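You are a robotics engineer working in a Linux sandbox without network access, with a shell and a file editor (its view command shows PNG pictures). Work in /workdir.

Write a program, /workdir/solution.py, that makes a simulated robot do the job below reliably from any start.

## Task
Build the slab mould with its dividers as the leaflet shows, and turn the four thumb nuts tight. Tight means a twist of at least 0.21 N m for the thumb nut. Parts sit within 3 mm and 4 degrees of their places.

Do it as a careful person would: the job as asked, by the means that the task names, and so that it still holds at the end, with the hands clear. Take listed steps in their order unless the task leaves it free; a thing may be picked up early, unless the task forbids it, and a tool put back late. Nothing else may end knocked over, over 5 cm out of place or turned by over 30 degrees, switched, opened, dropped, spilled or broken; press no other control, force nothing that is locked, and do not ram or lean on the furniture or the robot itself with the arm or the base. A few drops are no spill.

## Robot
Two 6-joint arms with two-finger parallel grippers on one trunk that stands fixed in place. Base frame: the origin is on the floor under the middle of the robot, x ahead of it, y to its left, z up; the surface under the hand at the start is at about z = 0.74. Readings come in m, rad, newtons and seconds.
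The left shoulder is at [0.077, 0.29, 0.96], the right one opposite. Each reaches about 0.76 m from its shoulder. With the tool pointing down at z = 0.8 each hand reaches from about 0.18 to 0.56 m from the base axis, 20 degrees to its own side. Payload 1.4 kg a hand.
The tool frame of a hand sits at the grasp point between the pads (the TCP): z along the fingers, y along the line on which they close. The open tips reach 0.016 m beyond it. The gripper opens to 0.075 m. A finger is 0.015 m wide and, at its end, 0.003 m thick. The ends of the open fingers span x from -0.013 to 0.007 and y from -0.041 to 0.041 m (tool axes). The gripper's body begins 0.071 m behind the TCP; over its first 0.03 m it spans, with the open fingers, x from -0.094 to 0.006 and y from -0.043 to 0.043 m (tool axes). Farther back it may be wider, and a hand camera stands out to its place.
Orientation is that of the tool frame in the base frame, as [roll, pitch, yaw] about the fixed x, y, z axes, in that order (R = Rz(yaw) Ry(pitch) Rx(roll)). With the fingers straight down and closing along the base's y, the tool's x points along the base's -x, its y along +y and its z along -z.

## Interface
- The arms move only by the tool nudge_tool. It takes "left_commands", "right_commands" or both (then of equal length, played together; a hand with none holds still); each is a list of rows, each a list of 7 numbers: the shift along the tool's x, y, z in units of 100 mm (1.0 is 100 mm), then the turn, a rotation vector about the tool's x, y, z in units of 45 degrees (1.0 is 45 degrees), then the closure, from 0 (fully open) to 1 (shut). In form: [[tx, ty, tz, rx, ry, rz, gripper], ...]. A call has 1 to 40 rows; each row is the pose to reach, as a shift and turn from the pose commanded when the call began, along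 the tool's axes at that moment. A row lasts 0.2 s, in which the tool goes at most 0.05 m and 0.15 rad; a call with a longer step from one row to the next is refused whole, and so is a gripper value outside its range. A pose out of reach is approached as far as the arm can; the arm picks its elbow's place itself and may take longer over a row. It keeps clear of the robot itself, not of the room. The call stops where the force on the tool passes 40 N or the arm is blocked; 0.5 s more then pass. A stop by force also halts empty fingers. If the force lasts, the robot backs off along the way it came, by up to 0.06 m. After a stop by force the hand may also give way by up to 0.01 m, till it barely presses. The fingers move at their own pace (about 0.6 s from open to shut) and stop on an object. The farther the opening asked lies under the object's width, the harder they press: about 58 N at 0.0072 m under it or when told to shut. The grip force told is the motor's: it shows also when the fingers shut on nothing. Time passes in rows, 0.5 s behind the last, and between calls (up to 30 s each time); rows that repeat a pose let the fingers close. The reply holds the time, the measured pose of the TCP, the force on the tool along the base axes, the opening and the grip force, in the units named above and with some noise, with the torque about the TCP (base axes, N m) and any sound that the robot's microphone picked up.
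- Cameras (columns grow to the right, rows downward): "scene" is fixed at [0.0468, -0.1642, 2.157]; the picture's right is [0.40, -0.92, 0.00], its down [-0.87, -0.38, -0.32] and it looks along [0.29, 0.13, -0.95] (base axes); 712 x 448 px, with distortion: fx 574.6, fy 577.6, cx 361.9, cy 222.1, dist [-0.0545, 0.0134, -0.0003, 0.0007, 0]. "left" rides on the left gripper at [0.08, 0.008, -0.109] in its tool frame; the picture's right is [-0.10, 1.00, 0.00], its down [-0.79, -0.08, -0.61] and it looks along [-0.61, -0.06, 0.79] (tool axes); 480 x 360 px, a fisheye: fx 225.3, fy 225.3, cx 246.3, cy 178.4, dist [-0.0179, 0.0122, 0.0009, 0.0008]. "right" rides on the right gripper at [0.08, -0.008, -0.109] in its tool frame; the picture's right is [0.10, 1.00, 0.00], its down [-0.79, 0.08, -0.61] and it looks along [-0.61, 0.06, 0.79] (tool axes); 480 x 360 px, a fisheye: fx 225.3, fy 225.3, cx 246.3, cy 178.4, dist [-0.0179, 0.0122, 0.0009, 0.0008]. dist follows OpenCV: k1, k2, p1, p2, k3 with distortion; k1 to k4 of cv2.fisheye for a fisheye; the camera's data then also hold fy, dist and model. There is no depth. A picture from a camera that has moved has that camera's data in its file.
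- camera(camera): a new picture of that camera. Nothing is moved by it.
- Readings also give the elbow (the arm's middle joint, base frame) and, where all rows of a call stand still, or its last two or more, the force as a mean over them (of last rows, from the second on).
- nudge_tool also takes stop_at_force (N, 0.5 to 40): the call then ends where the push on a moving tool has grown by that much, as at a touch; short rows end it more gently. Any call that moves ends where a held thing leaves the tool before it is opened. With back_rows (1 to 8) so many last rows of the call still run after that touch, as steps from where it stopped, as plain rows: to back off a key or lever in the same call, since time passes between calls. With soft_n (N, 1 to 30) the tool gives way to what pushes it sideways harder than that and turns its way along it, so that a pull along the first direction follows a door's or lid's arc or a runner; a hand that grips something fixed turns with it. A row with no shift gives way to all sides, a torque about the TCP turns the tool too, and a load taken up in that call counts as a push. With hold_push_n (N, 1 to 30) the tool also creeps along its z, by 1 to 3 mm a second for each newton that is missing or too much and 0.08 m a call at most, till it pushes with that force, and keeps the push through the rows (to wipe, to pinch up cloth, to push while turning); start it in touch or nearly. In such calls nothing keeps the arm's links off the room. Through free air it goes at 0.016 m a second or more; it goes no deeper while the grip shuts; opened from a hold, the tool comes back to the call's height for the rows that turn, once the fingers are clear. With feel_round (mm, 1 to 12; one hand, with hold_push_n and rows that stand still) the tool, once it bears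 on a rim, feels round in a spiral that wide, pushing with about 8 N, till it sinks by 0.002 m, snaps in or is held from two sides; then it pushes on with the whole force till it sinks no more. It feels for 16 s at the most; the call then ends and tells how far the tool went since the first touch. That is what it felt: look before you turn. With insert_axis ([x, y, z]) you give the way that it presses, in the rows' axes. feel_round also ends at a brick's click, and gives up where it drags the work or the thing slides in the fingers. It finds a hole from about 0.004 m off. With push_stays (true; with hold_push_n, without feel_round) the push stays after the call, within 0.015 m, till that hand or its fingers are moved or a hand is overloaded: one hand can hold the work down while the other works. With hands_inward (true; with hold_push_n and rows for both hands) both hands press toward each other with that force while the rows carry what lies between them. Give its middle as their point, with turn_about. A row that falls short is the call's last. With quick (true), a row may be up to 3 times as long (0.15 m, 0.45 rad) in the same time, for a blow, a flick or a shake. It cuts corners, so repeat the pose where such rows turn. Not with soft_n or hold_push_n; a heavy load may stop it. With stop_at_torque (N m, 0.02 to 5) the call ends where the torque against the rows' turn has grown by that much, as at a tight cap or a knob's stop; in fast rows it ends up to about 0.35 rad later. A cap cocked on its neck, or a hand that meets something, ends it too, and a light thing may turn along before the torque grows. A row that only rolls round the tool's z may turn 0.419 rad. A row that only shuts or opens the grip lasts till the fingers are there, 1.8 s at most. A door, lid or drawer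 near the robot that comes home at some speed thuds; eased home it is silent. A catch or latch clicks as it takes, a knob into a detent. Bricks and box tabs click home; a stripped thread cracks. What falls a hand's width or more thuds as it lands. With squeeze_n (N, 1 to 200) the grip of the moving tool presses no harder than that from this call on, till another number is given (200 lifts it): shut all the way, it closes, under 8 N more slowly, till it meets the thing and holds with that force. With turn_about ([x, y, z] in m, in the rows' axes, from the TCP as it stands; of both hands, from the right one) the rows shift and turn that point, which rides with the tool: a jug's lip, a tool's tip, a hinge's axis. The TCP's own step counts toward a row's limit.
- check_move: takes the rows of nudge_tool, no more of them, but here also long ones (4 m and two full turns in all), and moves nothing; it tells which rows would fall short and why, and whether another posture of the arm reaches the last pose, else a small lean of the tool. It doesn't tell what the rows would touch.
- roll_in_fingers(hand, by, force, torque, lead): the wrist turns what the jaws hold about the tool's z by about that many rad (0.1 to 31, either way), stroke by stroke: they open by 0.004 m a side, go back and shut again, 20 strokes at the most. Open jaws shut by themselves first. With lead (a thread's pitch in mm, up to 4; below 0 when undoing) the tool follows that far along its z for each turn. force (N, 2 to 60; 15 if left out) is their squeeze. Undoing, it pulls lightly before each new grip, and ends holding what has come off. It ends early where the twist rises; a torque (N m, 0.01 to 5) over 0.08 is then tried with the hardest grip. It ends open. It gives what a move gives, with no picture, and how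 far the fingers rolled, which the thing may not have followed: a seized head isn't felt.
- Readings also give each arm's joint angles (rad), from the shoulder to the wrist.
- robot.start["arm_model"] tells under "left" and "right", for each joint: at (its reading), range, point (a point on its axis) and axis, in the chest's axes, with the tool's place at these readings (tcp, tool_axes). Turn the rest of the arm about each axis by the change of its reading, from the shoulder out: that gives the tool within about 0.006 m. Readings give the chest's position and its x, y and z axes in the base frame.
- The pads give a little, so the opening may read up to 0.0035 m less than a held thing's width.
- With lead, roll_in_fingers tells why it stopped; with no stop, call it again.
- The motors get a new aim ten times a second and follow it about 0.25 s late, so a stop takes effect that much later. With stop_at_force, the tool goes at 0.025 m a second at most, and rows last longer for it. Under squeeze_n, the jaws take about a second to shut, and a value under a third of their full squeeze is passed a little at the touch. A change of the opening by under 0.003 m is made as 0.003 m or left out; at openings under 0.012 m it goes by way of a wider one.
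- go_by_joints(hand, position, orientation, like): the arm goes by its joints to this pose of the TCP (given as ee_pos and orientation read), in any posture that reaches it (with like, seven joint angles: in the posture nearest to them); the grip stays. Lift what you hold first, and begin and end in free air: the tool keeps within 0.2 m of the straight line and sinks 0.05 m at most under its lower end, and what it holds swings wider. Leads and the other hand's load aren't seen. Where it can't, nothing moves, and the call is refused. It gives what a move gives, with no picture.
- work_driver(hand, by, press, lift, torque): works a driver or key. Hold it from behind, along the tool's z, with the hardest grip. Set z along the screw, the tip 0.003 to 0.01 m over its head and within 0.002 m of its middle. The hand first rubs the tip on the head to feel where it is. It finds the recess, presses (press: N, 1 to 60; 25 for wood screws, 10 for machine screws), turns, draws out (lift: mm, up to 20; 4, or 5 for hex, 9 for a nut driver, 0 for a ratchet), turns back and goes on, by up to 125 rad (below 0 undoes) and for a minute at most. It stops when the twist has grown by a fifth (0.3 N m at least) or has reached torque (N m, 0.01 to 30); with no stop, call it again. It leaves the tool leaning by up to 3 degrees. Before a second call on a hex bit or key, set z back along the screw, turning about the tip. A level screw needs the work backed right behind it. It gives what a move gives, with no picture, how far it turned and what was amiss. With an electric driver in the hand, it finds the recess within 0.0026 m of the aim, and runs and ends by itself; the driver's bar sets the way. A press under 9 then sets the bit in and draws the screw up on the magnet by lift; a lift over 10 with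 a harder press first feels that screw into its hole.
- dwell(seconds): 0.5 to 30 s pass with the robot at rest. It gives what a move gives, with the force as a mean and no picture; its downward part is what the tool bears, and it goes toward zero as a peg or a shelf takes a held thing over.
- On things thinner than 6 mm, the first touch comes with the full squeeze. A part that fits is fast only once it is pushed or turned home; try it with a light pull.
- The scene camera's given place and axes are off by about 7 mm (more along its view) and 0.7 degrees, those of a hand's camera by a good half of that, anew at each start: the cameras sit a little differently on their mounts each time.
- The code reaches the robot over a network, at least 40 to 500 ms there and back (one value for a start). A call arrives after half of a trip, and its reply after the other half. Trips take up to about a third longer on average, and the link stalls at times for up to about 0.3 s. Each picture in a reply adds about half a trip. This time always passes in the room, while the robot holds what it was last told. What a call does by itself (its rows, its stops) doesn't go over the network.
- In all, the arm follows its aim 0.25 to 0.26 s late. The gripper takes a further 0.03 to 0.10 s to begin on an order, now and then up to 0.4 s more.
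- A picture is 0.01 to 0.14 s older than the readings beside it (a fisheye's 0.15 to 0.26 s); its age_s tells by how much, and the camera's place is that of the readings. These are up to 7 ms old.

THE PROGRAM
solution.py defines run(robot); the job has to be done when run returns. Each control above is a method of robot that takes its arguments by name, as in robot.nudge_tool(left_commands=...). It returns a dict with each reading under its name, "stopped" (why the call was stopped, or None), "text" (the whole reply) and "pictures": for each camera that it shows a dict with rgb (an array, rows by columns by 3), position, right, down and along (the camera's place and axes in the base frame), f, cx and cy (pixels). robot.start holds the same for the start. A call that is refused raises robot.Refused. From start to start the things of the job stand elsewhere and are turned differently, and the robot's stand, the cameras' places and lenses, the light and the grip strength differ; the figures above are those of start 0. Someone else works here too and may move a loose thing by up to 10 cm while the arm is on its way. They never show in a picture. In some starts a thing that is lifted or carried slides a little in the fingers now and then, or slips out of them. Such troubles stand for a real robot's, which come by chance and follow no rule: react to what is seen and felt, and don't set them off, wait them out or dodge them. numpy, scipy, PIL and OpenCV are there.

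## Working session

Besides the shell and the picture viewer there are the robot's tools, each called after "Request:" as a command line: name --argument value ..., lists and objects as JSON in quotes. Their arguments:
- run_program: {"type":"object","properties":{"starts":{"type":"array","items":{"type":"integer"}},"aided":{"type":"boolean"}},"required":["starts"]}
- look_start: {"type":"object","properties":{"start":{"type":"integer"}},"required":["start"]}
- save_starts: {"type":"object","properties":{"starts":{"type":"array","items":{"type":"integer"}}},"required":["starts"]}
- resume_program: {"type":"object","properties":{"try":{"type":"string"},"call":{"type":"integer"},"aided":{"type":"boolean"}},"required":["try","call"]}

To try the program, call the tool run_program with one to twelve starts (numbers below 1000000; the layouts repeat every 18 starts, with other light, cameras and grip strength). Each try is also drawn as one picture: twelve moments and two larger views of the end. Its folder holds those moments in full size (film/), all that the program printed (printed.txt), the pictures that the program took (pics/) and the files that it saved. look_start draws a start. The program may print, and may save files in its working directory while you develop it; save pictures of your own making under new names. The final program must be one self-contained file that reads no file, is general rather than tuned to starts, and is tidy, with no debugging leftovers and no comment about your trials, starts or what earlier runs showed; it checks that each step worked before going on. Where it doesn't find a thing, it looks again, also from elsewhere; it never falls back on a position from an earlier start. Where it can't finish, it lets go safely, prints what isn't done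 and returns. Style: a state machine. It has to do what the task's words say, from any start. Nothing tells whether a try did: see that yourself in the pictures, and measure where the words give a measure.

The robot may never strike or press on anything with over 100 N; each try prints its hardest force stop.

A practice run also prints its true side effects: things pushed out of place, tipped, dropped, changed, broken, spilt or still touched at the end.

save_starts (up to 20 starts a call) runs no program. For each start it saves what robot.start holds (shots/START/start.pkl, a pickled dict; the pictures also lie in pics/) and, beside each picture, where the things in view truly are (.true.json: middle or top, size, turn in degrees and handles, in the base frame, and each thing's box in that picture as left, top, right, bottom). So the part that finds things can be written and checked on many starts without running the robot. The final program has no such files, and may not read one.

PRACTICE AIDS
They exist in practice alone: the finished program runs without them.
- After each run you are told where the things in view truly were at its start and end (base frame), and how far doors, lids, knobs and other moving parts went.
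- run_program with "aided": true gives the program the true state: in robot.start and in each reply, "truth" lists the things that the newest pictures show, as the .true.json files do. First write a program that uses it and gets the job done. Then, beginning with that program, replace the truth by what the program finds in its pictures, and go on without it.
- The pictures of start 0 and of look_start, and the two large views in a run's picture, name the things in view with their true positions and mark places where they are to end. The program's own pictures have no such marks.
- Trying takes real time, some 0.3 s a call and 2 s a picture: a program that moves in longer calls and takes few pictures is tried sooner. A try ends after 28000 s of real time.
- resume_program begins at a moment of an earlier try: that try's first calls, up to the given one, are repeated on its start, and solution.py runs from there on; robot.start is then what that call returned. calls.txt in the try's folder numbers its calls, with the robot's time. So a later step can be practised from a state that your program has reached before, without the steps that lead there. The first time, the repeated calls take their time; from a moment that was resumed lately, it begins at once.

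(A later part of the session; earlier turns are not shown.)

```bash
cd /workdir && cat src/d_kin.py src/e_arm.py
```

```text
# ---------------------------------------------------------------- the arms' geometry

SIDES = {"left": 1, "right": -1}
SHOULDER, UPPER_ARM, FOREARM, WRIST_LINK = 0.02, 0.264, 0.2523, 0.074
WRIST_TO_TCP = np.array([0.044, 0, 0.1664])
LINKS = np.array([[0, 0, 0], [SHOULDER, 0, 0], [0, 0, UPPER_ARM], [0, 0, FOREARM], [0, 0, WRIST_LINK], [0, 0, 0]])
AXES = np.array([Z, Y, Y, Y, -X, Z])
# Swivel, shoulder, elbow (0 when straight), wrist pitch, wrist lean and roll.
JOINT_LOW = np.array([-2.0, -1.5, 0.16, -1.29, -1.53, -2.055])
JOINT_HIGH = np.array([2.0, 2.05, 2.8, 1.772, 1.53, 2.055])
WIDEST = 0.075


def forward(root, q):
    """The frames of the six joints and of the tool, for any number of postures."""
    frames = [root]
    for i in range(6):
        frames.append(frames[-1] @ frame(LINKS[i], q[..., i, None] * AXES[i]))
    return np.stack(frames[1:] + [frames[-1] @ frame(WRIST_TO_TCP)], -3)


def backward(root, T):
    """The posture for each tool pose; beyond reach the elbow angle goes below zero."""
    T = inv(root) @ T
    R = T[..., :3, :3]
    wrist = T[..., :3, 3] - R @ WRIST_TO_TCP
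    swivel = np.arctan2(wrist[..., 1], wrist[..., 0])
    c, s = np.cos(swivel)[..., None], np.sin(swivel)[..., None]
    out, side, up = c * R[..., 0, :] + s * R[..., 1, :], c * R[..., 1, :] - s * R[..., 0, :], R[..., 2, :]
    pitch = np.arctan2(out[..., 2], -up[..., 2])
    u = np.hypot(wrist[..., 0], wrist[..., 1]) - SHOULDER - WRIST_LINK * np.sin(pitch)
    v = wrist[..., 2] + WRIST_LINK * np.cos(pitch)
    cosine = (u * u + v * v - UPPER_ARM ** 2 - FOREARM ** 2) / (2 * UPPER_ARM * FOREARM)
    bend = np.arccos(np.clip(cosine, -1, 1))
    shoulder = np.arctan2(u, v) - np.arctan2(FOREARM * np.sin(bend), UPPER_ARM + FOREARM * np.cos(bend))
    ahead = -np.cos(pitch)[..., None] * out - np.sin(pitch)[..., None] * up
    return np.stack([swivel, shoulder, bend - np.sqrt(2 * np.maximum(cosine - 1, 0)), np.pi - pitch - shoulder - bend,
                     np.arcsin(np.clip(side[..., 2], -1, 1)), np.arctan2(-ahead[..., 1], ahead[..., 0])], -1)


def leeway(q):
    """How far a posture is from the nearest joint limit; a centimetre of spare reach counts as 0.1 rad."""
    spare = np.minimum(q - JOINT_LOW, JOINT_HIGH - q)
    spare[..., 2] = np.minimum(0.645 * (q[..., 2] * np.abs(q[..., 2]) - JOINT_LOW[2] ** 2), JOINT_HIGH[2] - q[..., 2])
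    return spare.min(-1)


def gravity_load(q):
    """Roughly the torque that the arm's own weight puts on each joint."""
    upper, fore, wrist = np.moveaxis(np.sin(np.cumsum(q[..., 1:4], -1)), -1, 0)
    lean = -0.67 * np.sin(q[..., 4]) * np.cos(q[..., 1:4].sum(-1))
    pitch = wrist * (0.94 + 0.67 * np.cos(q[..., 4]))
    return np.stack([0 * upper, 9.6 * upper + 5.4 * fore + pitch, 5.4 * fore + pitch, pitch, lean, 0 * upper], -1)


# A finger from its tip upward: height along the tool, far edge, thickness. Its near edge is straight.
FINGER = np.array([(16, -5.5, 2.2), (11, -9.3, 2.4), (5.8, -13, 3.2), (-2.6, -20.8, 4.7), (-13.5, -30.3, 6.6),
                   (-24, -39.5, 10.7), (-34.4, -48.5, 15), (-44, -57, 19), (-54, -66, 22.8), (-70, -80, 22.8)])
FINGER_POINTS = np.array([(x, y, z) for z, far, thick in FINGER for y in (0, thick)
                          for x in np.linspace(far, min(8.3, 18 - 0.8 * z), 3 + int(-far / 9))]) * MM
# The rest of the arm as boxes, with the frame that carries each.
LIMBS = [(6, Shape("gripper", boxes=[(-94, 8, -46, 46, -101, -71)])),
         (6, Shape("wrist", boxes=[(-80, -8, -36, 36, -200, -101)])),
         (6, Shape("camera", boxes=[(64, 106, -26, 26, -138, -97)])),
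         (6, Shape("stalk", boxes=[(-8, 70, -10, 10, -135, -108)])),
         (3, Shape("wrist link", boxes=[(-45, 45, -45, 45, -40, 110)])),
         (2, Shape("forearm", boxes=[(-75, 35, -40, 40, -40, 250)])),
         (1, Shape("upper arm", boxes=[(-40, 40, -45, 45, 0, 264)]))]
LIMB_POINTS = [shape.filling(0.02 if link == 6 else 0.05) for link, shape in LIMBS]
FINGERS = Shape("fingers", boxes=[(-14, 9, -9, 9, 0, 16), (-35, 9, -14, 14, -20, 0), (-80, 9, -30, 30, -71, -20)])


def make_finger(side):
    """The edges of a finger that the hand's own camera sees."""
    shape = Shape("finger", "black")
    outer = np.array([(8.02, 2.18, 10.93), (8.22, 6.46, -13.47), (8.66, 22.8, -54.12)]) * [1, side, 1]
    inner = np.array([(-5.44, 0, 15.63), (-13.03, -0.29, 5.79), (-20.79, 0.03, -2.63), (-48.47, 1.81, -34.41)]) * [1, side, 1]
    for p, q in zip(outer, outer[1:]):
        shape.edge(p, q, X, (-0.8, side, 0.6), 2.0)
    for p, q in zip(inner, inner[1:]):
        shape.edge(p, q, (0.1, -side, 0), (-1, 0, 0.6), 2.0)
    return shape


FINGER_EDGES = {side: make_finger(side) for side in (-1, 1)}


def finger_points(width, side):
    return (FINGER_POINTS + Y * width / 2) * [1, side, 1]
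# ---------------------------------------------------------------- the robot among the things

# An arm's errors: its root, its joints' zeros, their sag per N m, its tool, and what changes with posture.
SLACK = sigma(0.8, 0.2)
ARM_DOUBT = np.concatenate([sigma(4, 0.6), np.full(6, 2.5 * DEG), np.array([0, 0.3, 0.3, 1, 1, 0]) * DEG,
                            sigma(2.5, 0.7), SLACK])
FURNITURE = [Node(frame(), shape=Shape("furniture", boxes=[box])) for box in (
    (-500, 1500, -1500, 1500, 0, TABLE / MM), (-300, 160, -420, 420, 0, 890), (-300, 70, -70, 70, 0, 1500))]


def read_pose(reply, hand):
    return frame(reply[hand + "_ee_pos"], Rotation.from_euler("xyz", reply[hand + "_orientation"]).as_rotvec())


class Arm(Node):
    """As a node, an arm is the true pose of its tool. Postures are joint angles as the motors read them."""

    def __init__(self, hand, reply):
        super().__init__(frame())
        self.hand, self.side = hand, SIDES[hand]
        self.root = frame((0.06, 0.3 * self.side, 0.96))
        self.errors = np.zeros((5, 6))
        self.aim = read_pose(reply, hand)
        self.mount = inv(self.aim) @ Picture(reply["pictures"][hand]).given
        self.camera = Node(self.mount, self)
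        self.lens = Picture(reply["pictures"][hand])
        self.white, self.opening, self.held = None, WIDEST, None
        self.width = reply[hand + "_gripper_width"]
        self.stand(self.aim)

    def stand(self, read):
        self.q = backward(self.root, read)
        self.T = self.frames(self.q)[6]

    def frames(self, q, errors=None):
        root, zero, sag, tool, slack = self.errors if errors is None else errors
        frames = forward(self.root @ untwist(root), q + zero + sag * gravity_load(q))
        frames[..., 6, :, :] = frames[..., 6, :, :] @ untwist(tool) @ untwist(slack)
        return frames

    def posture(self, T):
        root, zero, sag, tool, slack = self.errors
        q = backward(self.root @ untwist(root), T @ inv(untwist(tool) @ untwist(slack))) - zero
        return q - sag * gravity_load(q - sag * gravity_load(q - sag * gravity_load(q)))

    def aimed(self):
        """The posture that the arm was last told to take."""
        return backward(self.root, self.aim)

    def lag(self):
        """From where the tool is to where it was told to be."""
        return self.frames(self.aimed())[6, :3, 3] - self.T[:3, 3]

    def standing(self, q):
        """The arm's limbs and load as they would be at a posture."""
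        frames = self.frames(q)
        load = [Node(frames[6] @ self.held.T, shape=self.held.shape)] if self.held else []
        return [Node(frames[link], shape=shape) for link, shape in LIMBS + [(6, FINGERS)]] + load

    def sensitivity(self):
        tools = np.array([self.frames(self.q, self.errors + step)[6] for step in np.eye(30).reshape(30, 5, 6) * 1e-6])
        return twist(inv(self.frames(self.q)[6]) @ tools).T / 1e-6

    def correct(self, change, fitted=None):
        self.errors = self.errors + change.reshape(5, 6)
        if fitted is not None:
            self.errors[4] = twist(untwist(self.errors[4]) @ inv(self.frames(self.q)[6]) @ fitted)
        self.T = self.frames(self.q)[6]

    def pieces(self, for_own_camera):
        """Convex clouds of points that cover what of the arm may get into a picture."""
        fingers = [finger_points(self.width, side) for side in (-1, 1)]
        pieces = [apply(self.T, points[half]) for points in fingers
                  for half in (points[:, 2] > -0.014, points[:, 2] < -0.013)]
        frames, limbs = self.frames(self.q), list(zip(LIMBS, LIMB_POINTS))
        return pieces + [apply(frames[link], points) for (link, _), points in (limbs[:1] if for_own_camera else limbs)]


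def box_gap(points, low, high):
    outside = np.maximum(low - points, points - high)
    return norm(np.maximum(outside, 0)) + np.minimum(outside.max(-1), 0)


def gaps(points, bodies, far=0.06):
    """The distance from each point to the nearest of the bodies."""
    flat = points.reshape(-1, 3)
    gap = np.full(len(flat), far)
    for body in bodies:
        shape, local = body.shape, apply(inv(body.world()), flat)
        near = np.flatnonzero(np.all((local > shape.low - far) & (local < shape.high + far), 1))
        gap[near] = np.minimum(gap[near], box_gap(local[near, None], shape.boxes[:, 0], shape.boxes[:, 1]).min(1))
    return gap.reshape(points.shape[:-1])


class Station:
    """Moves the arms, takes pictures and keeps track of where everything is."""

    def __init__(self, robot):
        self.robot, self.reply, self.belief = robot, robot.start, Belief()
        self.arms = [Arm(hand, robot.start) for hand in SIDES]
        self.things, self.obstacles, self.missing = [], list(FURNITURE), []
        self.scene = Node(Picture(robot.start["pictures"]["scene"]).given)
        self.belief.loosen(self.scene, sigma((8, 8, 15), 0.8))
        for arm in self.arms:
            self.belief.loosen(arm, ARM_DOUBT)
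            self.belief.loosen(arm.camera, sigma(3.5, 0.4))

    def other(self, arm):
        return self.arms[arm is self.arms[0]]

    def family(self, thing):
        return [node for node in self.things if thing in node.chain()]

    # ------------------------------------------------------------ moving

    def take(self, reply):
        self.reply = reply
        for arm in self.arms:
            read = read_pose(reply, arm.hand)
            keep = np.exp(-norm(backward(arm.root, read) - arm.q) / 0.7)
            noise = np.r_[np.zeros(24), SLACK * np.sqrt(1 - keep ** 2)]
            self.belief.loosen(arm, noise, np.r_[np.ones(24), np.full(6, keep)])
            arm.errors[4] *= keep
            arm.stand(read)
            arm.width = reply[arm.hand + "_gripper_width"]

    def send(self, aims, **options):
        """Plays one row for each of the arms' aims; returns why it was cut short, if it was."""
        rows = {}
        for arm, poses in aims.items():
            steps = twist(inv(arm.aim) @ poses) * np.repeat([10, 4 / np.pi], 3)
            rows[arm.hand + "_commands"] = [step + [1 - arm.opening / WIDEST] for step in steps.tolist()]
        reply = self.robot.nudge_tool(**rows, **options)
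        self.take(reply)
        cut = reply["stopped"] or ("out of reach" in reply["text"] and "out of reach")
        for arm, poses in aims.items():
            arm.aim = read_pose(reply, arm.hand) if cut else poses[-1]
        return cut

    def follow(self, paths, stride=0.045, turn=0.135, rest=1, **options):
        """Takes each arm through its postures, at most a stride and a turn in each row."""
        paths = {arm: np.vstack([arm.aimed(), q]) for arm, q in paths.items()}
        effort = 1e-9
        for arm, q in paths.items():
            poses = forward(arm.root, q)[:, 6]
            steps = twist(inv(poses[:-1]) @ poses[1:])
            effort = np.maximum(effort, np.maximum(norm(steps[:, :3]) / stride, norm(steps[:, 3:]) / turn))
        effort = np.r_[0, np.cumsum(effort)]
        pace = np.r_[0.5, np.ones(int(effort[-1])), 0.5] if effort[-1] > 1 else np.ones(1)
        stops = np.cumsum(np.r_[pace, np.zeros(rest)]) * effort[-1] / pace.sum()
        aims = {arm: forward(arm.root, np.stack([np.interp(stops, effort, joint) for joint in q.T], 1))[:, 6]
                for arm, q in paths.items()}
        for first in range(0, len(stops), 40):
            cut = self.send({arm: poses[first:first + 40] for arm, poses in aims.items()}, **options)
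            if cut and any(name.startswith("stop_at") for name in options):
                return cut
            if cut:
                raise Trouble(f"a move was cut short: {cut}")
        return None

    def line(self, arm, *poses):
        """Aims that take the tool along straight lines, with allowance for how far it trails them."""
        corners = [arm.T, *poses]
        q = arm.posture(np.concatenate([between(A, B, np.linspace(0.1, 1, 10)) for A, B in zip(corners, poses)]))
        if leeway(q[-1]) < -0.05:
            raise Trouble("a pose is out of reach")
        return np.clip(q + arm.aimed() - arm.q, JOINT_LOW, JOINT_HIGH)

    def straight(self, arm, *poses, stride=0.025, **options):
        return self.follow({arm: self.line(arm, *poses)}, stride, **options)

    def settle(self, arm, T, tolerance=0.7 * MM, tries=3):
        """Moves on until the tool and its load are this near the pose."""
        points = apply(arm.held.T, arm.held.shape.filling(1)) if arm.held else 0.03 * np.eye(3)
        for _ in range(tries):
            miss = apply(arm.T, points) - apply(T, points)
            note("    miss", (miss.mean(0) / MM).round(1), (np.abs(miss).max(0) / MM).round(1), ((arm.aimed() - arm.q) * 1e3).round())  #dbg
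            if norm(miss * [1, 1, 0.5]).max() < tolerance:
                return
            self.straight(arm, T, rest=0)

    def grip(self, arms, opening, squeeze=200):
        for arm in arms:
            arm.opening = opening
        self.send({arm: arm.aim[None] for arm in arms}, squeeze_n=squeeze)

    def relax(self, arms):
        """Takes the strain out of arms that have pushed or pulled."""
        self.follow({arm: arm.q[None] for arm in arms}, rest=0)

    def room(self, arm, q, opening, ignore=(), laden=True, shy=True):
        """For each posture, how much room the arm and its load have beyond a safe margin."""
        frames = arm.frames(q)
        near = np.vstack([finger_points(opening, side) for side in (-1, 1)])
        margin = np.interp(-near[:, 2], (0, 0.07), (0.0005, 0.004))
        if arm.held and laden:
            near = np.vstack([near, apply(arm.held.T, arm.held.shape.filling(0.012))])
        points = np.concatenate([apply(frames[..., 6, :, :], near)] + [
            apply(frames[..., link, :, :], cloud) for (link, _), cloud in zip(LIMBS, LIMB_POINTS)], -2)
        margin = np.r_[margin, np.zeros(len(near) - len(margin)), np.full(points.shape[-2] - len(near), 0.006)]
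        bodies = [body for body in self.things + self.obstacles if body is not arm.held and body not in ignore]
        room = (gaps(points, bodies) - margin).min(-1)
        other = self.other(arm)
        return np.minimum(room, gaps(points, other.standing(other.q)).min(-1) - 0.022) if shy else room

    def route(self, arm, start, goal):
        """Postures from start to goal, with the arm raised on the way as far as it takes."""
        share = np.linspace(0, 1, 25)[:, None]
        line = start + (goal - start) * share ** 2 * (3 - 2 * share)
        hump = np.sin(np.pi * share) ** 0.8
        opening, best = max(arm.width, arm.opening), (-1, None)
        for rise, fold in ((0, 0), (0.12, 0), (0.25, 0.15), (0.4, 0.3), (0.7, 0.8)):
            q = line + hump * [0, -rise, fold, 0.7 * (rise - fold), 0, 0]
            q[1:-1] = np.clip(q[1:-1], JOINT_LOW, JOINT_HIGH - 0.01)
            room = self.room(arm, q, opening)
            least = np.minimum(np.minimum(room[0] + 0.1 * share[:, 0], room[-1] + 0.1 * share[::-1, 0]), 0.015)
            spare = np.min(room - least) if room[-1] > -0.003 else -1
            if spare > -0.001:
                return q
            if np.all(room > np.minimum(least, 0.006) - 0.001) and spare > best[0]:
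                best = (spare, q)
        return best[1]

    def home(self, arm):
        return arm.posture(planar(0.32, 0.33 * arm.side, 0.99, 0) @ DOWN)

    def travel(self, arm, goal):
        """Goes through free air; the other arm makes way if it has to."""
        if norm(goal - arm.aimed()) < 0.005:
            return
        path, other = self.route(arm, arm.aimed(), goal), self.other(arm)
        if path is None:
            away = self.route(other, other.aimed(), self.home(other))
            if away is not None:
                self.follow({other: away})
                path = self.route(arm, arm.aimed(), goal)
        if path is None:
            legs = [self.route(arm, arm.aimed(), self.home(arm)), self.route(arm, self.home(arm), goal)]
            if any(leg is None for leg in legs):
                raise Trouble(f"the {arm.hand} arm has no free way")
            path = np.vstack(legs)
        self.follow({arm: path})

    # ------------------------------------------------------------ looking

    def gauge_camera(self, arm, picture):
        """Finds how the camera sits on the gripper from where it sees the fingers."""
        view = View(picture, arm.camera)
        fingers = [Node(slide(Y, side * arm.width / 2), arm, FINGER_EDGES[side]) for side in (-1, 1)]
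        fit = self.belief.fit([(view, finger) for finger in fingers], [], reaches=(16, 12, 8, 5, 3, 2.5))
        note("fingers", arm.hand, round(fit.support(*fingers), 2), (twist(inv(arm.mount) @ fit.after[-1]) / sigma(1, 1)).round(2))  #dbg
        if fit.support(*fingers) > 0.5:
            self.belief.absorb(fit)

    def photograph(self, arm=None, gauge=False):
        """A view from the arm's camera, or from the scene camera."""
        name = arm.hand if arm else "scene"
        picture = Picture(self.robot.camera(camera=name)["pictures"][name], arm.white if arm else None)
        if arm:
            arm.stand(picture.given @ inv(arm.mount))
            arm.white = picture.white if arm.white is None else arm.white
        if gauge:
            self.gauge_camera(arm, picture)
        pieces = [piece for each in self.arms for piece in each.pieces(each is arm)]
        return View(picture, arm.camera if arm else self.scene, pieces)

    def observe(self, views, within=0.45, skip=(), **options):
        """Updates all that the views show and returns it; things that are not where they were are noted as missing."""
        pairs = [(view, thing) for view in views for thing in self.things if thing.shape not in RACK_LOADS
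                 and thing not in skip and norm(thing.world()[:3, 3] - view.camera.world()[:3, 3]) < within
                 and view.clear(view.pixels(apply(thing.world(), thing.shape.points[::7]))).any()]
        while pairs:
            fit = self.belief.fit(pairs, self.things, **options)
            note("fit", round(fit.surprise, 1), " ".join(f"{t.shape.name[:5]}:{fit.support(t):.2f}/{n}" for t, n in fit.expected.items() if n and (fit.support(t) < 0.8 or t.parent in self.arms)))  #dbg
            show(views, fit)  #dbg
            poor = [thing for thing, count in fit.expected.items() if count >= 12 and fit.support(thing) < 0.4]
            if not poor:
                self.belief.absorb(fit)
                seen = [thing for thing, count in fit.found.items() if count >= 6]
                self.missing = [thing for thing in self.missing if thing not in seen]
                return seen
            self.missing += [thing for thing in poor if fit.expected[thing] >= 25 and thing not in self.missing]
            pairs = [pair for pair in pairs if pair[1] not in poor]
        return []

    def look(self, *arms, **options):
        return self.observe([self.photograph(arm) for arm in arms], **options)
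```

```bash
cd /workdir && cat src/f_find.py
```

```text
# ---------------------------------------------------------------- finding things

CELL = 0.002
WORK_AREA = (0.16, 0.93, -0.62, 0.56)
CLUTTER_HEIGHT = 70
UNKNOWN_PLACE = sigma((15, 15, 0.05), (0.03, 0.03, 4))
LYING_DOUBT = sigma((1.5, 1.5, 0), (0, 0, 0.6))
IN_RACK = sigma((1.5, 0.5, 0.1), (1, 0.05, 0.3))


def around(thing, reach):
    x, y = thing.world()[:2, 3]
    return x - reach, x + reach, y - reach, y + reach


class Plan:
    """The table from above, as a grid."""

    def __init__(self, x0, x1, y0, y1, cell=CELL):
        self.xs, self.ys = np.arange(x0, x1, cell), np.arange(y0, y1, cell)

    def points(self, height):
        return np.stack(np.broadcast_arrays(self.xs[:, None], self.ys, TABLE + height), -1)

    def gather(self, views, image_of, heights):
        """The mean over the views of the least value along each cell's upright, and where any view sees it."""
        total = weight = 0
        for view in views:
            pixels = [view.pixels(self.points(height)) for height in heights]
            sharp = view.picture.f[0] / norm(self.points(0) - view.camera.world()[:3, 3])
            seen = np.all([view.clear(p) for p in pixels], 0) * sharp ** 2
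            total = total + seen * np.min([sample(image_of(view.picture), p) for p in pixels], 0)
            weight = weight + seen
        return (total / np.maximum(weight, 1)).astype(np.float32), weight > 0


def stencil(outlines, yaw):
    """Rewards a colour within the outlines and punishes it just round them."""
    half = int(max(norm(outline).max() for outline in outlines) / CELL) + 8
    inside, hull = np.zeros((2, 2 * half + 1, 2 * half + 1), np.uint8)
    corners = [np.round((apply(spin(Z, yaw), outline)[:, 1::-1] / CELL + half) * 8).astype(np.int32) for outline in outlines]
    for points in corners:
        cv2.fillConvexPoly(inside, cv2.convexHull(points), 1, shift=3)
    cv2.fillConvexPoly(hull, cv2.convexHull(np.vstack(corners)), 1, shift=3)
    away = cv2.distanceTransform(1 - hull, cv2.DIST_L2, 3)
    ring = (away > 1.5) & (away < 6)
    return (inside / inside.sum() - ring / ring.sum()).astype(np.float32)


def likely_places(members, views, area, yaws=None, level=0.0, count=6):
    """Poses at which a rigid group of (shape, pose) best explains the colours in the views."""
    plan, layers = Plan(*area), []
    for colour in {shape.colour for shape, _ in members}:
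        outlines = [apply(T, shape.points) for shape, T in members if shape.colour == colour]
        low, high = np.vstack(outlines)[:, 2].min() + level, np.vstack(outlines)[:, 2].max() + level
        like, seen = plan.gather(views, lambda picture: picture.looks(colour), (0.8 * low + 0.2 * high, 0.1 * low + 0.9 * high))
        layers.append((np.where(seen, like, 0.2 if yaws is None else 0.5).astype(np.float32), outlines))
    if yaws is None:
        yaws = [0.0] if members[0][0] is NUT else np.arange(0, 180 * len(layers), 4) * DEG
    scores = np.array([sum(cv2.filter2D(like, -1, stencil(outlines, yaw), borderType=cv2.BORDER_CONSTANT)
                           for like, outlines in layers) for yaw in yaws]) / len(layers)
    best, places = scores.max(0), []
    while len(places) < count and best.max() > 0.2:
        i, j = np.unravel_index(best.argmax(), best.shape)
        places.append(planar(plan.xs[i], plan.ys[j], TABLE + level, yaws[scores[:, i, j].argmax()]))
        note("  candidate", members[0][0].name, places[-1][:2, 3].round(3), round(yaw_of(places[-1]) / DEG), best.max().round(2))  #dbg
        best[norm(plan.points(0)[..., :2] - places[-1][:2, 3]) < 0.024] = 0
    return places


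class Finder(Station):
    """Finds the things of the job."""

    def __init__(self, robot):
        super().__init__(robot)
        self.base, self.patch, self.first_places = None, None, {}
        self.random = np.random.default_rng(0)

    def kept(self, view):
        """The view, made to last when the arm moves on."""
        view.camera = self.belief.pin(view.camera)
        return view

    def members(self, thing):
        return [node for node in self.family(thing) if node.shape not in RACK_LOADS] or [thing]

    def overlaps(self, thing):
        family = self.family(thing)
        points = np.vstack([apply(node.world(), node.shape.filling(0.008)) for node in self.members(thing)])
        return gaps(points, [node for node in self.things if node not in family]).min() < -0.003

    def locate(self, thing, views, area=WORK_AREA):
        """Searches the views for a thing that stands on the table, with all that it carries."""
        members, before = self.members(thing), thing.T
        pairs = [(view, node) for view in views for node in members]
        group = [(node.shape, inv(thing.world()) @ node.world()) for node in members]
        for place in likely_places(group, views, area):
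            fits = []
            for thing.T in [place, place @ spin(Z, np.pi)][:1 + (len(members) > 1 or thing.shape is END_WALL)]:
                self.belief.loosen(thing, UNKNOWN_PLACE, keep=0)
                if not self.overlaps(thing):
                    fits.append(self.belief.fit(pairs, self.things, reaches=(8, 5, 3, 2.5)))
            if fits:
                fit = max(fits, key=lambda each: sum(each.details.values()))
                note("  locate", thing.shape.name, round(fit.support(*members), 2), [sum(f.details.values()) for f in fits])  #dbg
                if fit.support(*members) > 0.45:
                    self.belief.absorb(fit)
                    return True
        thing.T = before
        return False

    def add(self, shape):
        """A new thing, as yet nowhere, with its load if it is a rack."""
        thing = Node(frame(), shape=shape)
        self.things.append(thing)
        for part, y in RACK_LOADS.get(shape, ()):
            self.things.append(Node(frame((0, y * MM, 6 * MM)), thing, part))
            self.belief.loosen(self.things[-1], IN_RACK, keep=0)
        return thing

    def find_base(self, views):
        """Finds the base, and by it the true places of the cameras."""
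        places = likely_places([(BASE, frame())], views, WORK_AREA)
        if not places:
            raise Trouble("the base is not in sight")
        base = self.add(BASE)
        base.T = places[0]
        self.belief.loosen(base, sigma((30, 30, 0.05), (0.05, 0.05, 5)), keep=0)
        used = []
        for view in sorted(views, key=lambda view: -view.clear(view.pixels(apply(base.T, BASE.points))).mean()):
            yaws = yaw_of(base.T) + np.arange(-8, 9, 2) * DEG
            for place in likely_places([(BASE, frame())], [view], around(base, 0.24), yaws, count=2):
                fit = self.belief.fit([(view, base)], [base], reaches=(16, 12, 8, 5, 3, 2.5), guess={base: place})
                note("  base", round(fit.support(base), 2), fit.expected[base], round(fit.surprise, 1))  #dbg
                if fit.support(base) > 0.55 and fit.surprise < 6:
                    self.belief.absorb(fit)
                    used.append(view)
                    break
        return base, used

    def take_stock(self, views):
        """Finds all things of the job in views whose cameras are as yet only roughly known."""
        self.things, doubt = [], self.belief.covariance.copy()
        self.base, views = self.find_base(views)
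        for shape in (LONG_RACK, SHORT_RACK, END_WALL, END_WALL, BAR, BAR, NUT, NUT, NUT, NUT):
            if not self.locate(self.add(shape), views):
                raise Trouble(f"a {shape.name} is not in sight")
        self.belief.covariance[:len(doubt), :len(doubt)] = doubt
        for thing in self.things:
            self.belief.loosen(thing, IN_RACK if thing.parent else UNKNOWN_PLACE, keep=0)
        self.observe(views, within=3, reaches=(5, 4, 3, 3, 2.5, 2.5))
        for thing in self.things:
            self.belief.loosen(thing, sigma(0, 0) if thing.parent else LYING_DOUBT)
        self.first_places = {thing: thing.world() for thing in self.things}
        self.map_table(views)

    def map_table(self, views):
        """Notes the patch of table that the kit covers, the leaflet behind the bars and whatever else stands about."""
        corners = np.vstack([apply(thing.world(), thing.shape.filling(1)) for thing in self.things])[:, :2]
        self.patch = corners.min(0), corners.max(0)
        x, y = max((thing.T[0, 3], thing.T[1, 3]) for thing in self.things if thing.shape is BAR)
        leaflet = Node(frame((x + 0.028, y, TABLE), (0, 12 * DEG, 0)), shape=Shape("leaflet", boxes=[(0, 99, -225, 225, 0, 330)]))
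        self.obstacles = FURNITURE + [leaflet]
        cell = 0.006
        plan = Plan(self.patch[0][0], x + 0.05, self.patch[0][1] - 0.2, self.patch[1][1] + 0.2, cell)
        points, votes, count = plan.points(0.012).reshape(-1, 3), 0, 0
        for view in views:
            pixels = view.pixels(points)
            seen = view.clear(pixels) & (first_hit(view.camera.world()[:3, 3], points, self.things)[0] > 1.1)
            votes, count = votes + seen * sample(view.picture.looks("any"), pixels), count + seen
        strange = (votes > np.maximum(0.7 * count, 1.2)) & (gaps(points, self.things) > 0.02)
        number, labels = cv2.connectedComponents(strange.reshape(len(plan.xs), -1).astype(np.uint8))
        for label in range(1, number):
            spot = points[labels.ravel() == label, :2] / MM
            if len(spot) > 3:
                (x, y), (a, b), angle = cv2.minAreaRect(spot.astype(np.float32))
                shape = Shape("clutter", boxes=[(-a / 2 - 5, a / 2 + 5, -b / 2 - 5, b / 2 + 5, 0, CLUTTER_HEIGHT)])
                self.obstacles.append(Node(planar(x * MM, y * MM, TABLE, angle * DEG), shape=shape))
```

```bash
cd /workdir && cat src/g_plan.py
```

```text
# ---------------------------------------------------------------- choosing grasps, places and viewpoints

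LIFT = 0.042
LEEWAY = 0.04
# How high over its seat a part meets the rest of the mould, and how high it is brought in.
ENTRY = {END_WALL: 0.075, SIDE_WALL: 0.045, LONG_DIVIDER: 0.045, SHORT_DIVIDER: 0.045, BAR: 0.030, NUT: 0.016}
HOVER = {shape: 0.083 if shape is SIDE_WALL else height + 0.016 for shape, height in ENTRY.items()}

# Tool poses in the thing's frame: as the open hand reaches for it, and once the pads have squared it up.
Grasp = collections.namedtuple("Grasp", "cost arm thing reach hold opening place")


def thickness(shape):
    return 0.028 if shape is NUT else shape.high[1] - shape.low[1]


def turns(shape):
    """The turns about the upright that leave a part the same."""
    return spin(Z, np.arange(0, 360, {NUT: 20, END_WALL: 360}.get(shape, 180)) * DEG)


@functools.cache
def grasps(shape):
    """Ways to take a thing: how awkward each is, its reach, its hold and the opening that it needs."""
    is_round = shape in (NUT, STUD)
    yaw, along, tilt, lean = grid(np.arange(0, 360, 20 if is_round else 180) * DEG,
                                  [0.0] if is_round else np.linspace(-1, 1, 21) * (shape.high[0] - 0.014),
                                  np.arange(-25, 51, 5) * DEG, np.arange(-40, 41, 8) * DEG if shape is END_WALL else [0.0])
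    tips = {NUT: 4, BAR: 2.5, STUD: 66}.get(shape, 22) * MM
    height = tips + 0.016 * np.cos(tilt) + 0.0055 * np.abs(np.sin(tilt))
    hold = planar(0, 0, height, yaw) @ slide(X, along - 0.006 * np.sin(tilt)) @ spin(Y, -tilt) @ DOWN
    reach = slide(Z, tips + 0.011) @ spin(X, lean) @ slide(Z, -tips - 0.011) @ hold
    awkward = (along / 0.04) ** 2 + ((tilt - 5 * DEG) / (30 * DEG)) ** 2 + np.abs(lean) / (6 * DEG)
    return awkward, reach, hold, thickness(shape) + 0.022 + 0.025 * np.abs(np.sin(lean))


@contextlib.contextmanager
def supposing(node, T):
    before, node.T = node.T, T
    try:
        yield
    finally:
        node.T = before


class Planner(Finder):
    """Chooses how to hold things, where to put them and from where to look at them."""

    def loose(self, shape):
        """The parts of a kind that are not on the base, the nearest first."""
        parts = [thing for thing in self.things if thing.shape is shape and thing.parent is not self.base]
        return sorted(parts, key=lambda thing: thing.world()[0, 3])

    def empty_seats(self, shape):
        placed = [thing.T[:3, 3] for thing in self.things if thing.shape is shape and thing.parent is self.base]
        return [seat for seat in SEATS[shape] if all(norm((seat[:3, 3] - at)[:2]) > 0.01 for at in placed)]

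    def ease(self, arm, poses, lift=LIFT):
        """The leeway at tool poses and above them."""
        return np.minimum(leeway(arm.posture(poses)), leeway(arm.posture(raised(poses, lift))))

    def fits(self, arm, pose, opening, ignore, lift=LIFT):
        """Whether the hand can come down to the pose."""
        q = arm.posture(raised(pose, np.linspace(0, lift, 3)))
        return self.room(arm, q, opening, ignore, laden=False, shy=False).min() > 0

    def clearance(self, thing, poses, ignore=()):
        """How far the thing, with what it carries, would stand from all else at each of the poses."""
        family = self.family(thing)
        points = np.vstack([apply(inv(thing.world()) @ node.world(), node.shape.filling(0.015)) for node in family])
        others = [body for body in self.things + self.obstacles[1:] if body not in family and body not in ignore]
        return gaps(apply(poses, points), others).min(-1)

    # ------------------------------------------------------------ grasps

    def choose_grasp(self, thing, places, lift=LIFT, arms=None, extra=0.0):
        """The handiest grasp that takes the thing to one of the places, or None; each place may cost extra."""
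        awkward, reach, hold, opening = grasps(thing.shape)
        ignore, options = [thing, self.base] if thing.shape is STUD else [thing], []
        for arm in arms or self.arms:
            start = self.ease(arm, thing.world() @ reach)
            some = np.flatnonzero(start > LEEWAY)
            some = some[np.argsort(awkward[some])[:max(40000 // len(places), 200)]]
            if len(some):
                ease = np.minimum(start[some], self.ease(arm, places[:, None] @ hold[some], lift))
                cost = awkward[some] + 0.15 / np.clip(ease, LEEWAY, 0.8) + np.reshape(extra, (-1, 1))
                cost[ease < LEEWAY] = np.inf
                options += [(cost[p, g], arm, some[g], p) for g in range(len(some))
                            for p in np.argsort(cost[:, g])[:8] if cost[p, g] < np.inf]
        free, tried = {}, 0
        for cost, arm, g, p in sorted(options, key=lambda option: option[0]):
            if (arm, g) not in free:
                free[arm, g], tried = self.fits(arm, thing.world() @ reach[g], opening[g], ignore), tried + 1
            if free[arm, g]:
                tried += 1
                if self.fits(arm, places[p] @ hold[g], thickness(thing.shape) + 0.012, ignore, lift):
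                    return Grasp(cost, arm, thing, reach[g], hold[g], opening[g], places[p])
            if tried > 250:
                break
        return None

    def grasp_for_seat(self, thing):
        seats = [self.base.world() @ seat @ turns(thing.shape) for seat in self.empty_seats(thing.shape)]
        return self.choose_grasp(thing, np.concatenate(seats), HOVER[thing.shape])

    def spots(self, thing, margin):
        """Poses at which the thing could stand free on the table, or on the base's plate."""
        low, high = self.patch
        x, y, yaw = self.random.uniform((*low, -np.pi), (*high, np.pi), (4000, 3)).T
        poses = planar(x, y, TABLE, yaw)
        feet = apply(poses, thing.shape.filling(1))
        on_table = np.all((feet[..., :2] > low) & (feet[..., :2] < high), (1, 2))
        on_plate = np.all(np.abs(apply(inv(self.base.world()), feet)[..., :2]) < BASE.high[:2], (1, 2))
        poses[:, 2, 3] += on_plate * PLATE * MM
        poses, on_plate = poses[on_table], on_plate[on_table]
        return poses[self.clearance(thing, raised(poses, on_plate * 1.1 * margin)) > margin]

    def grasp_for_regrasp(self, thing):
        """A grasp that sets the thing down where it can be taken afresh for a seat."""
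        awkward, _, hold, _ = grasps(thing.shape)
        hold, spots = hold[awkward < 0.5], self.spots(thing, 0.02)
        seats = np.concatenate([self.base.world() @ seat @ turns(thing.shape) for seat in self.empty_seats(thing.shape)])
        ease = np.max([np.minimum(self.ease(arm, spots[:, None] @ hold),
                                  self.ease(arm, seats[:, None] @ hold, HOVER[thing.shape]).max(0)).max(1) for arm in self.arms], 0)
        spots = spots[ease > 0.12][:100]
        while len(spots):
            grasp = self.choose_grasp(thing, spots, extra=2 * norm(spots[:, :3, 3] - thing.world()[:3, 3]))
            if grasp is None:
                break
            with supposing(thing, grasp.place):
                onward = self.grasp_for_seat(thing)
            if onward and onward.cost < 3:
                return grasp
            spots = spots[norm(twist(inv(grasp.place) @ spots) * [20, 20, 20, 1, 1, 1]) > 0.7]
        return None

    # ------------------------------------------------------------ bringing things within reach

    def base_goal(self):
        """Where the base has to stand for both arms to reach all of the mould, or None if it stands well."""
        def strain(poses):
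            studs = apply(poses, np.pad(STUDS, ((0, 0), (0, 1))) * MM)
            far = np.array([norm((studs - arm.root[:3, 3])[..., :2]) for arm in self.arms])
            return np.maximum(far.min(0).max(-1), 0.47) + 0.25 * np.maximum(far.max((0, -1)), 0.62)

        T = self.base.world()
        x, y, turn = grid(np.arange(-0.16, 0.001, 0.005), np.arange(-0.08, 0.081, 0.01), np.linspace(0, 1, 3))
        goals = planar(T[0, 3] + x, T[1, 3] + y, TABLE, yaw_of(T) - turn * wrap(yaw_of(T) - np.pi / 2, np.pi))
        goals = goals[apply(goals, BASE.filling(1))[..., 0].min(1) > self.patch[0][0] - 0.018]
        cost = strain(goals) + 0.1 * norm(goals[:, :3, 3] - T[:3, 3])
        for i in np.argsort(cost):
            if cost[i] > strain(T) - 0.012:
                break
            if self.way_is_free(self.base, goals[i]):
                return goals[i]
        return None

    def way_is_free(self, thing, goal):
        """Whether the thing can slide to the goal without meeting anything but nuts."""
        room = self.clearance(thing, between(thing.world(), goal, np.linspace(0, 1, 7)), self.loose(NUT))
        return room.min() > min(room[0] - 0.002, 0.012) and room[-1] > 0.014

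    def rack_goal(self, rack):
        """A place near by at which all of the rack's load is within reach, or None if it stands well."""
        def ease(poses):
            least = []
            for part in self.members(rack):
                awkward, reach, _, _ = grasps(part.shape)
                tools = (poses @ part.T)[:, None] @ reach[awkward < 3][::3]
                least.append(np.max([self.ease(arm, tools).max(1) for arm in self.arms], 0))
            return np.min(least, 0)

        T = rack.world()
        if all(self.grasp_for_seat(part) for part in self.members(rack)) and ease(T[None])[0] > 0.08:
            return None
        x, y, turn = grid(np.arange(-0.036, 0.001, 0.009), np.arange(-0.02, 0.021, 0.01), np.arange(-20, 21, 4) * DEG)
        goals = planar(T[0, 3] + x, T[1, 3] + y, TABLE, yaw_of(T) + turn)
        near = norm(goals[:, :2, 3] - self.first_places[rack][:2, 3]) < 0.037
        near &= np.abs(wrap(yaw_of(goals) - yaw_of(self.first_places[rack]))) < 21 * DEG
        goals, effort = goals[near], (np.hypot(x, y) + 0.1 * np.abs(turn))[near]
        gain = np.minimum(ease(goals), 0.2) - effort
        for i in np.argsort(-gain):
            if gain[i] > min(ease(T[None])[0], 0.2) and self.way_is_free(rack, goals[i]):
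                return goals[i]
        return None

    def nuts_in_way(self, thing, goal):
        way = [Node(T @ inv(thing.world()) @ node.world(), shape=node.shape)
               for T in between(thing.world(), goal, np.linspace(0, 1, 6)) for node in self.family(thing)]
        return [nut for nut in self.loose(NUT) if gaps(nut.world()[:3, 3], way) < 0.026], way

    def grasp_for_parking(self, nut, way):
        spots = self.spots(nut, 0.022)
        spots = spots[(gaps(spots[:, :3, 3], way) > 0.04) & (spots[:, 2, 3] < TABLE + MM)]
        spots = spots[np.max([self.ease(arm, raised(spots, 0.02) @ DOWN) for arm in self.arms], 0) > 0.2][:150]
        return self.choose_grasp(nut, spots, extra=2 * norm(spots[:, :3, 3] - nut.world()[:3, 3])) if len(spots) else None

    def choose_hook(self, bar):
        """(arm, tool poses, the bar's new pose) to swing one end of a far bar nearer with a fingertip behind it."""
        T, options = bar.world(), []
        T = T if T[0, 1] > 0 else T @ spin(Z, np.pi)
        for end, angle in itertools.product((-1, 1), np.arange(8, 45, 6) * DEG):
            pivot = T @ slide(X, -0.11 * end)
            swing = pivot @ spin(Z, np.linspace(0, -end * angle, 5)) @ inv(pivot)
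            if self.clearance(bar, swing[2:] @ T).min() > 0.003:
                with supposing(bar, swing[-1] @ T):
                    grasp = self.grasp_for_seat(bar)
                options.append(((grasp.cost if grasp else 20 - 15 * angle) + 5 * angle, end, swing))
        along, aside, pitch, roll = grid(np.arange(0.05, 0.101, 0.0125), np.arange(-40, 41, 10) * DEG,
                                         np.arange(15, 56, 5) * DEG, np.arange(-105, 106, 15) * DEG)
        awkward = (aside / 0.5) ** 2 + (pitch / 0.7) ** 2 + ((aside - roll) % np.pi - np.pi / 2) ** 2 + ((along - 0.08) / 0.03) ** 2
        for _, end, swing in sorted(options, key=lambda option: option[0]):
            tools = (T @ planar(end * along, 0.015, 0.0055, np.pi / 2 + aside) @ spin(Y, -pitch) @ DOWN
                     @ spin(Z, roll) @ slide(Z, -0.016))
            for arm in self.arms:
                ease = np.minimum(self.ease(arm, tools, 0.03), self.ease(arm, swing[-1] @ tools, 0.03))
                some = np.flatnonzero(ease > LEEWAY)
                for i in some[np.argsort(awkward[some] + 0.1 / np.minimum(ease[some], 0.4))[:60]]:
                    if self.room(arm, arm.posture(swing @ tools[i]), 0, [bar], shy=False).min() > -0.0005:
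                        return arm, inv(bar.world()) @ swing @ tools[i], swing[-1] @ bar.world()
        return None

    def choose_strokes(self, nut):
        """An arm and tool poses round the nut, in the base's frame, in the order of a stroke that tightens it."""
        yaws, best = np.arange(144) * -5 * DEG, (0, None, None)
        for arm, tilt in itertools.product(self.arms, np.arange(0, 41, 8) * DEG):
            height = (NUT_SEAT + 5) * MM + 0.016 * np.cos(tilt) + 0.0055 * np.sin(tilt)
            poses = planar(nut.T[0, 3], nut.T[1, 3], height, yaws) @ slide(X, -0.007 * np.sin(tilt)) @ spin(Y, -tilt) @ DOWN
            tools = self.base.world() @ poses
            good = self.ease(arm, tools, 0.004) > 0.06
            good[good] = self.room(arm, arm.posture(tools[good]), 0.042, [nut], laden=False, shy=False) > 0
            for usable, run in itertools.groupby(range(len(yaws)), good.__getitem__):
                run = list(run)
                worth = usable * len(run) * (1 - tilt)
                if worth > best[0] and len(run) > 6:
                    best = (worth, arm, poses[run])
        if best[1] is None:
            raise Trouble("no hand can turn the thumb nut")
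        return best[1:]

    # ------------------------------------------------------------ viewpoints

    def viewpoint(self, arm, points, busy=(), facing=None, nearest=0.15):
        """A posture from which the camera sees the points, clear of the other arm at its busy postures."""
        other = self.other(arm)
        round_about, steep, far, right, up, roll = self.random.uniform(
            (-np.pi, 0.2, nearest, -0.5, 0.1, -np.pi), (np.pi, 1.15, nearest + 0.3, 0.5, 0.55, np.pi), (8000, 6)).T
        cameras = (frame(points.mean(0)) @ spin(Z, round_about) @ spin(Y, steep) @ slide(Z, far) @ DOWN
                   @ spin(Z, roll) @ spin(Y, right) @ spin(X, -up))
        q = np.vstack([arm.aimed(), arm.posture(cameras @ inv(arm.camera.T))])
        q = q[(leeway(q) > 0.1) | (np.arange(len(q)) == 0)]
        cameras = arm.frames(q)[:, 6] @ arm.camera.T
        pixels = arm.lens.project(apply(inv(cameras), points))
        across, down = np.moveaxis(pixels - arm.lens.centre, -1, 0)
        sight = points - cameras[:, None, :3, 3]
        worth = arm.lens.inside(pixels, 22) * (np.abs(across) > 45 + 1.2 * down) / np.maximum(norm(sight), nearest)
        if facing is not None:
            worth = worth * (0.4 + np.minimum(np.abs(unit(sight) @ facing), 0.6))
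        worth = worth * (0.8 + 0.2 * np.exp(-3 * norm(q - arm.aimed())))[:, None] * np.exp(-0.08 * norm(q - arm.aimed()))[:, None]
        limbs = [limb for posture in (busy if len(busy) else [other.q]) for limb in other.standing(posture)]
        bodies = [thing for thing in self.things if thing is not other.held] + limbs
        best = (0, None)
        for i in np.argsort(-worth.sum(1))[:500]:
            if worth[i].sum() <= best[0]:
                break
            cloud = np.vstack([apply(limb.T, limb.shape.filling(0.04)) for limb in arm.standing(q[i])])
            if gaps(cloud, limbs).min() > 0.035:
                score = worth[i] @ (first_hit(cameras[i, :3, 3], points, bodies)[0] > 0.96)
                if score > best[0] and self.room(arm, q[i], arm.opening, shy=False) > 0.012:
                    best = (score, q[i])
        if best[1] is None:
            raise Trouble("there is no place to look from")
        note("viewpoint", arm.hand, round(best[0] / len(points), 2), best[1].round(2))  #dbg
        return best[1]
```

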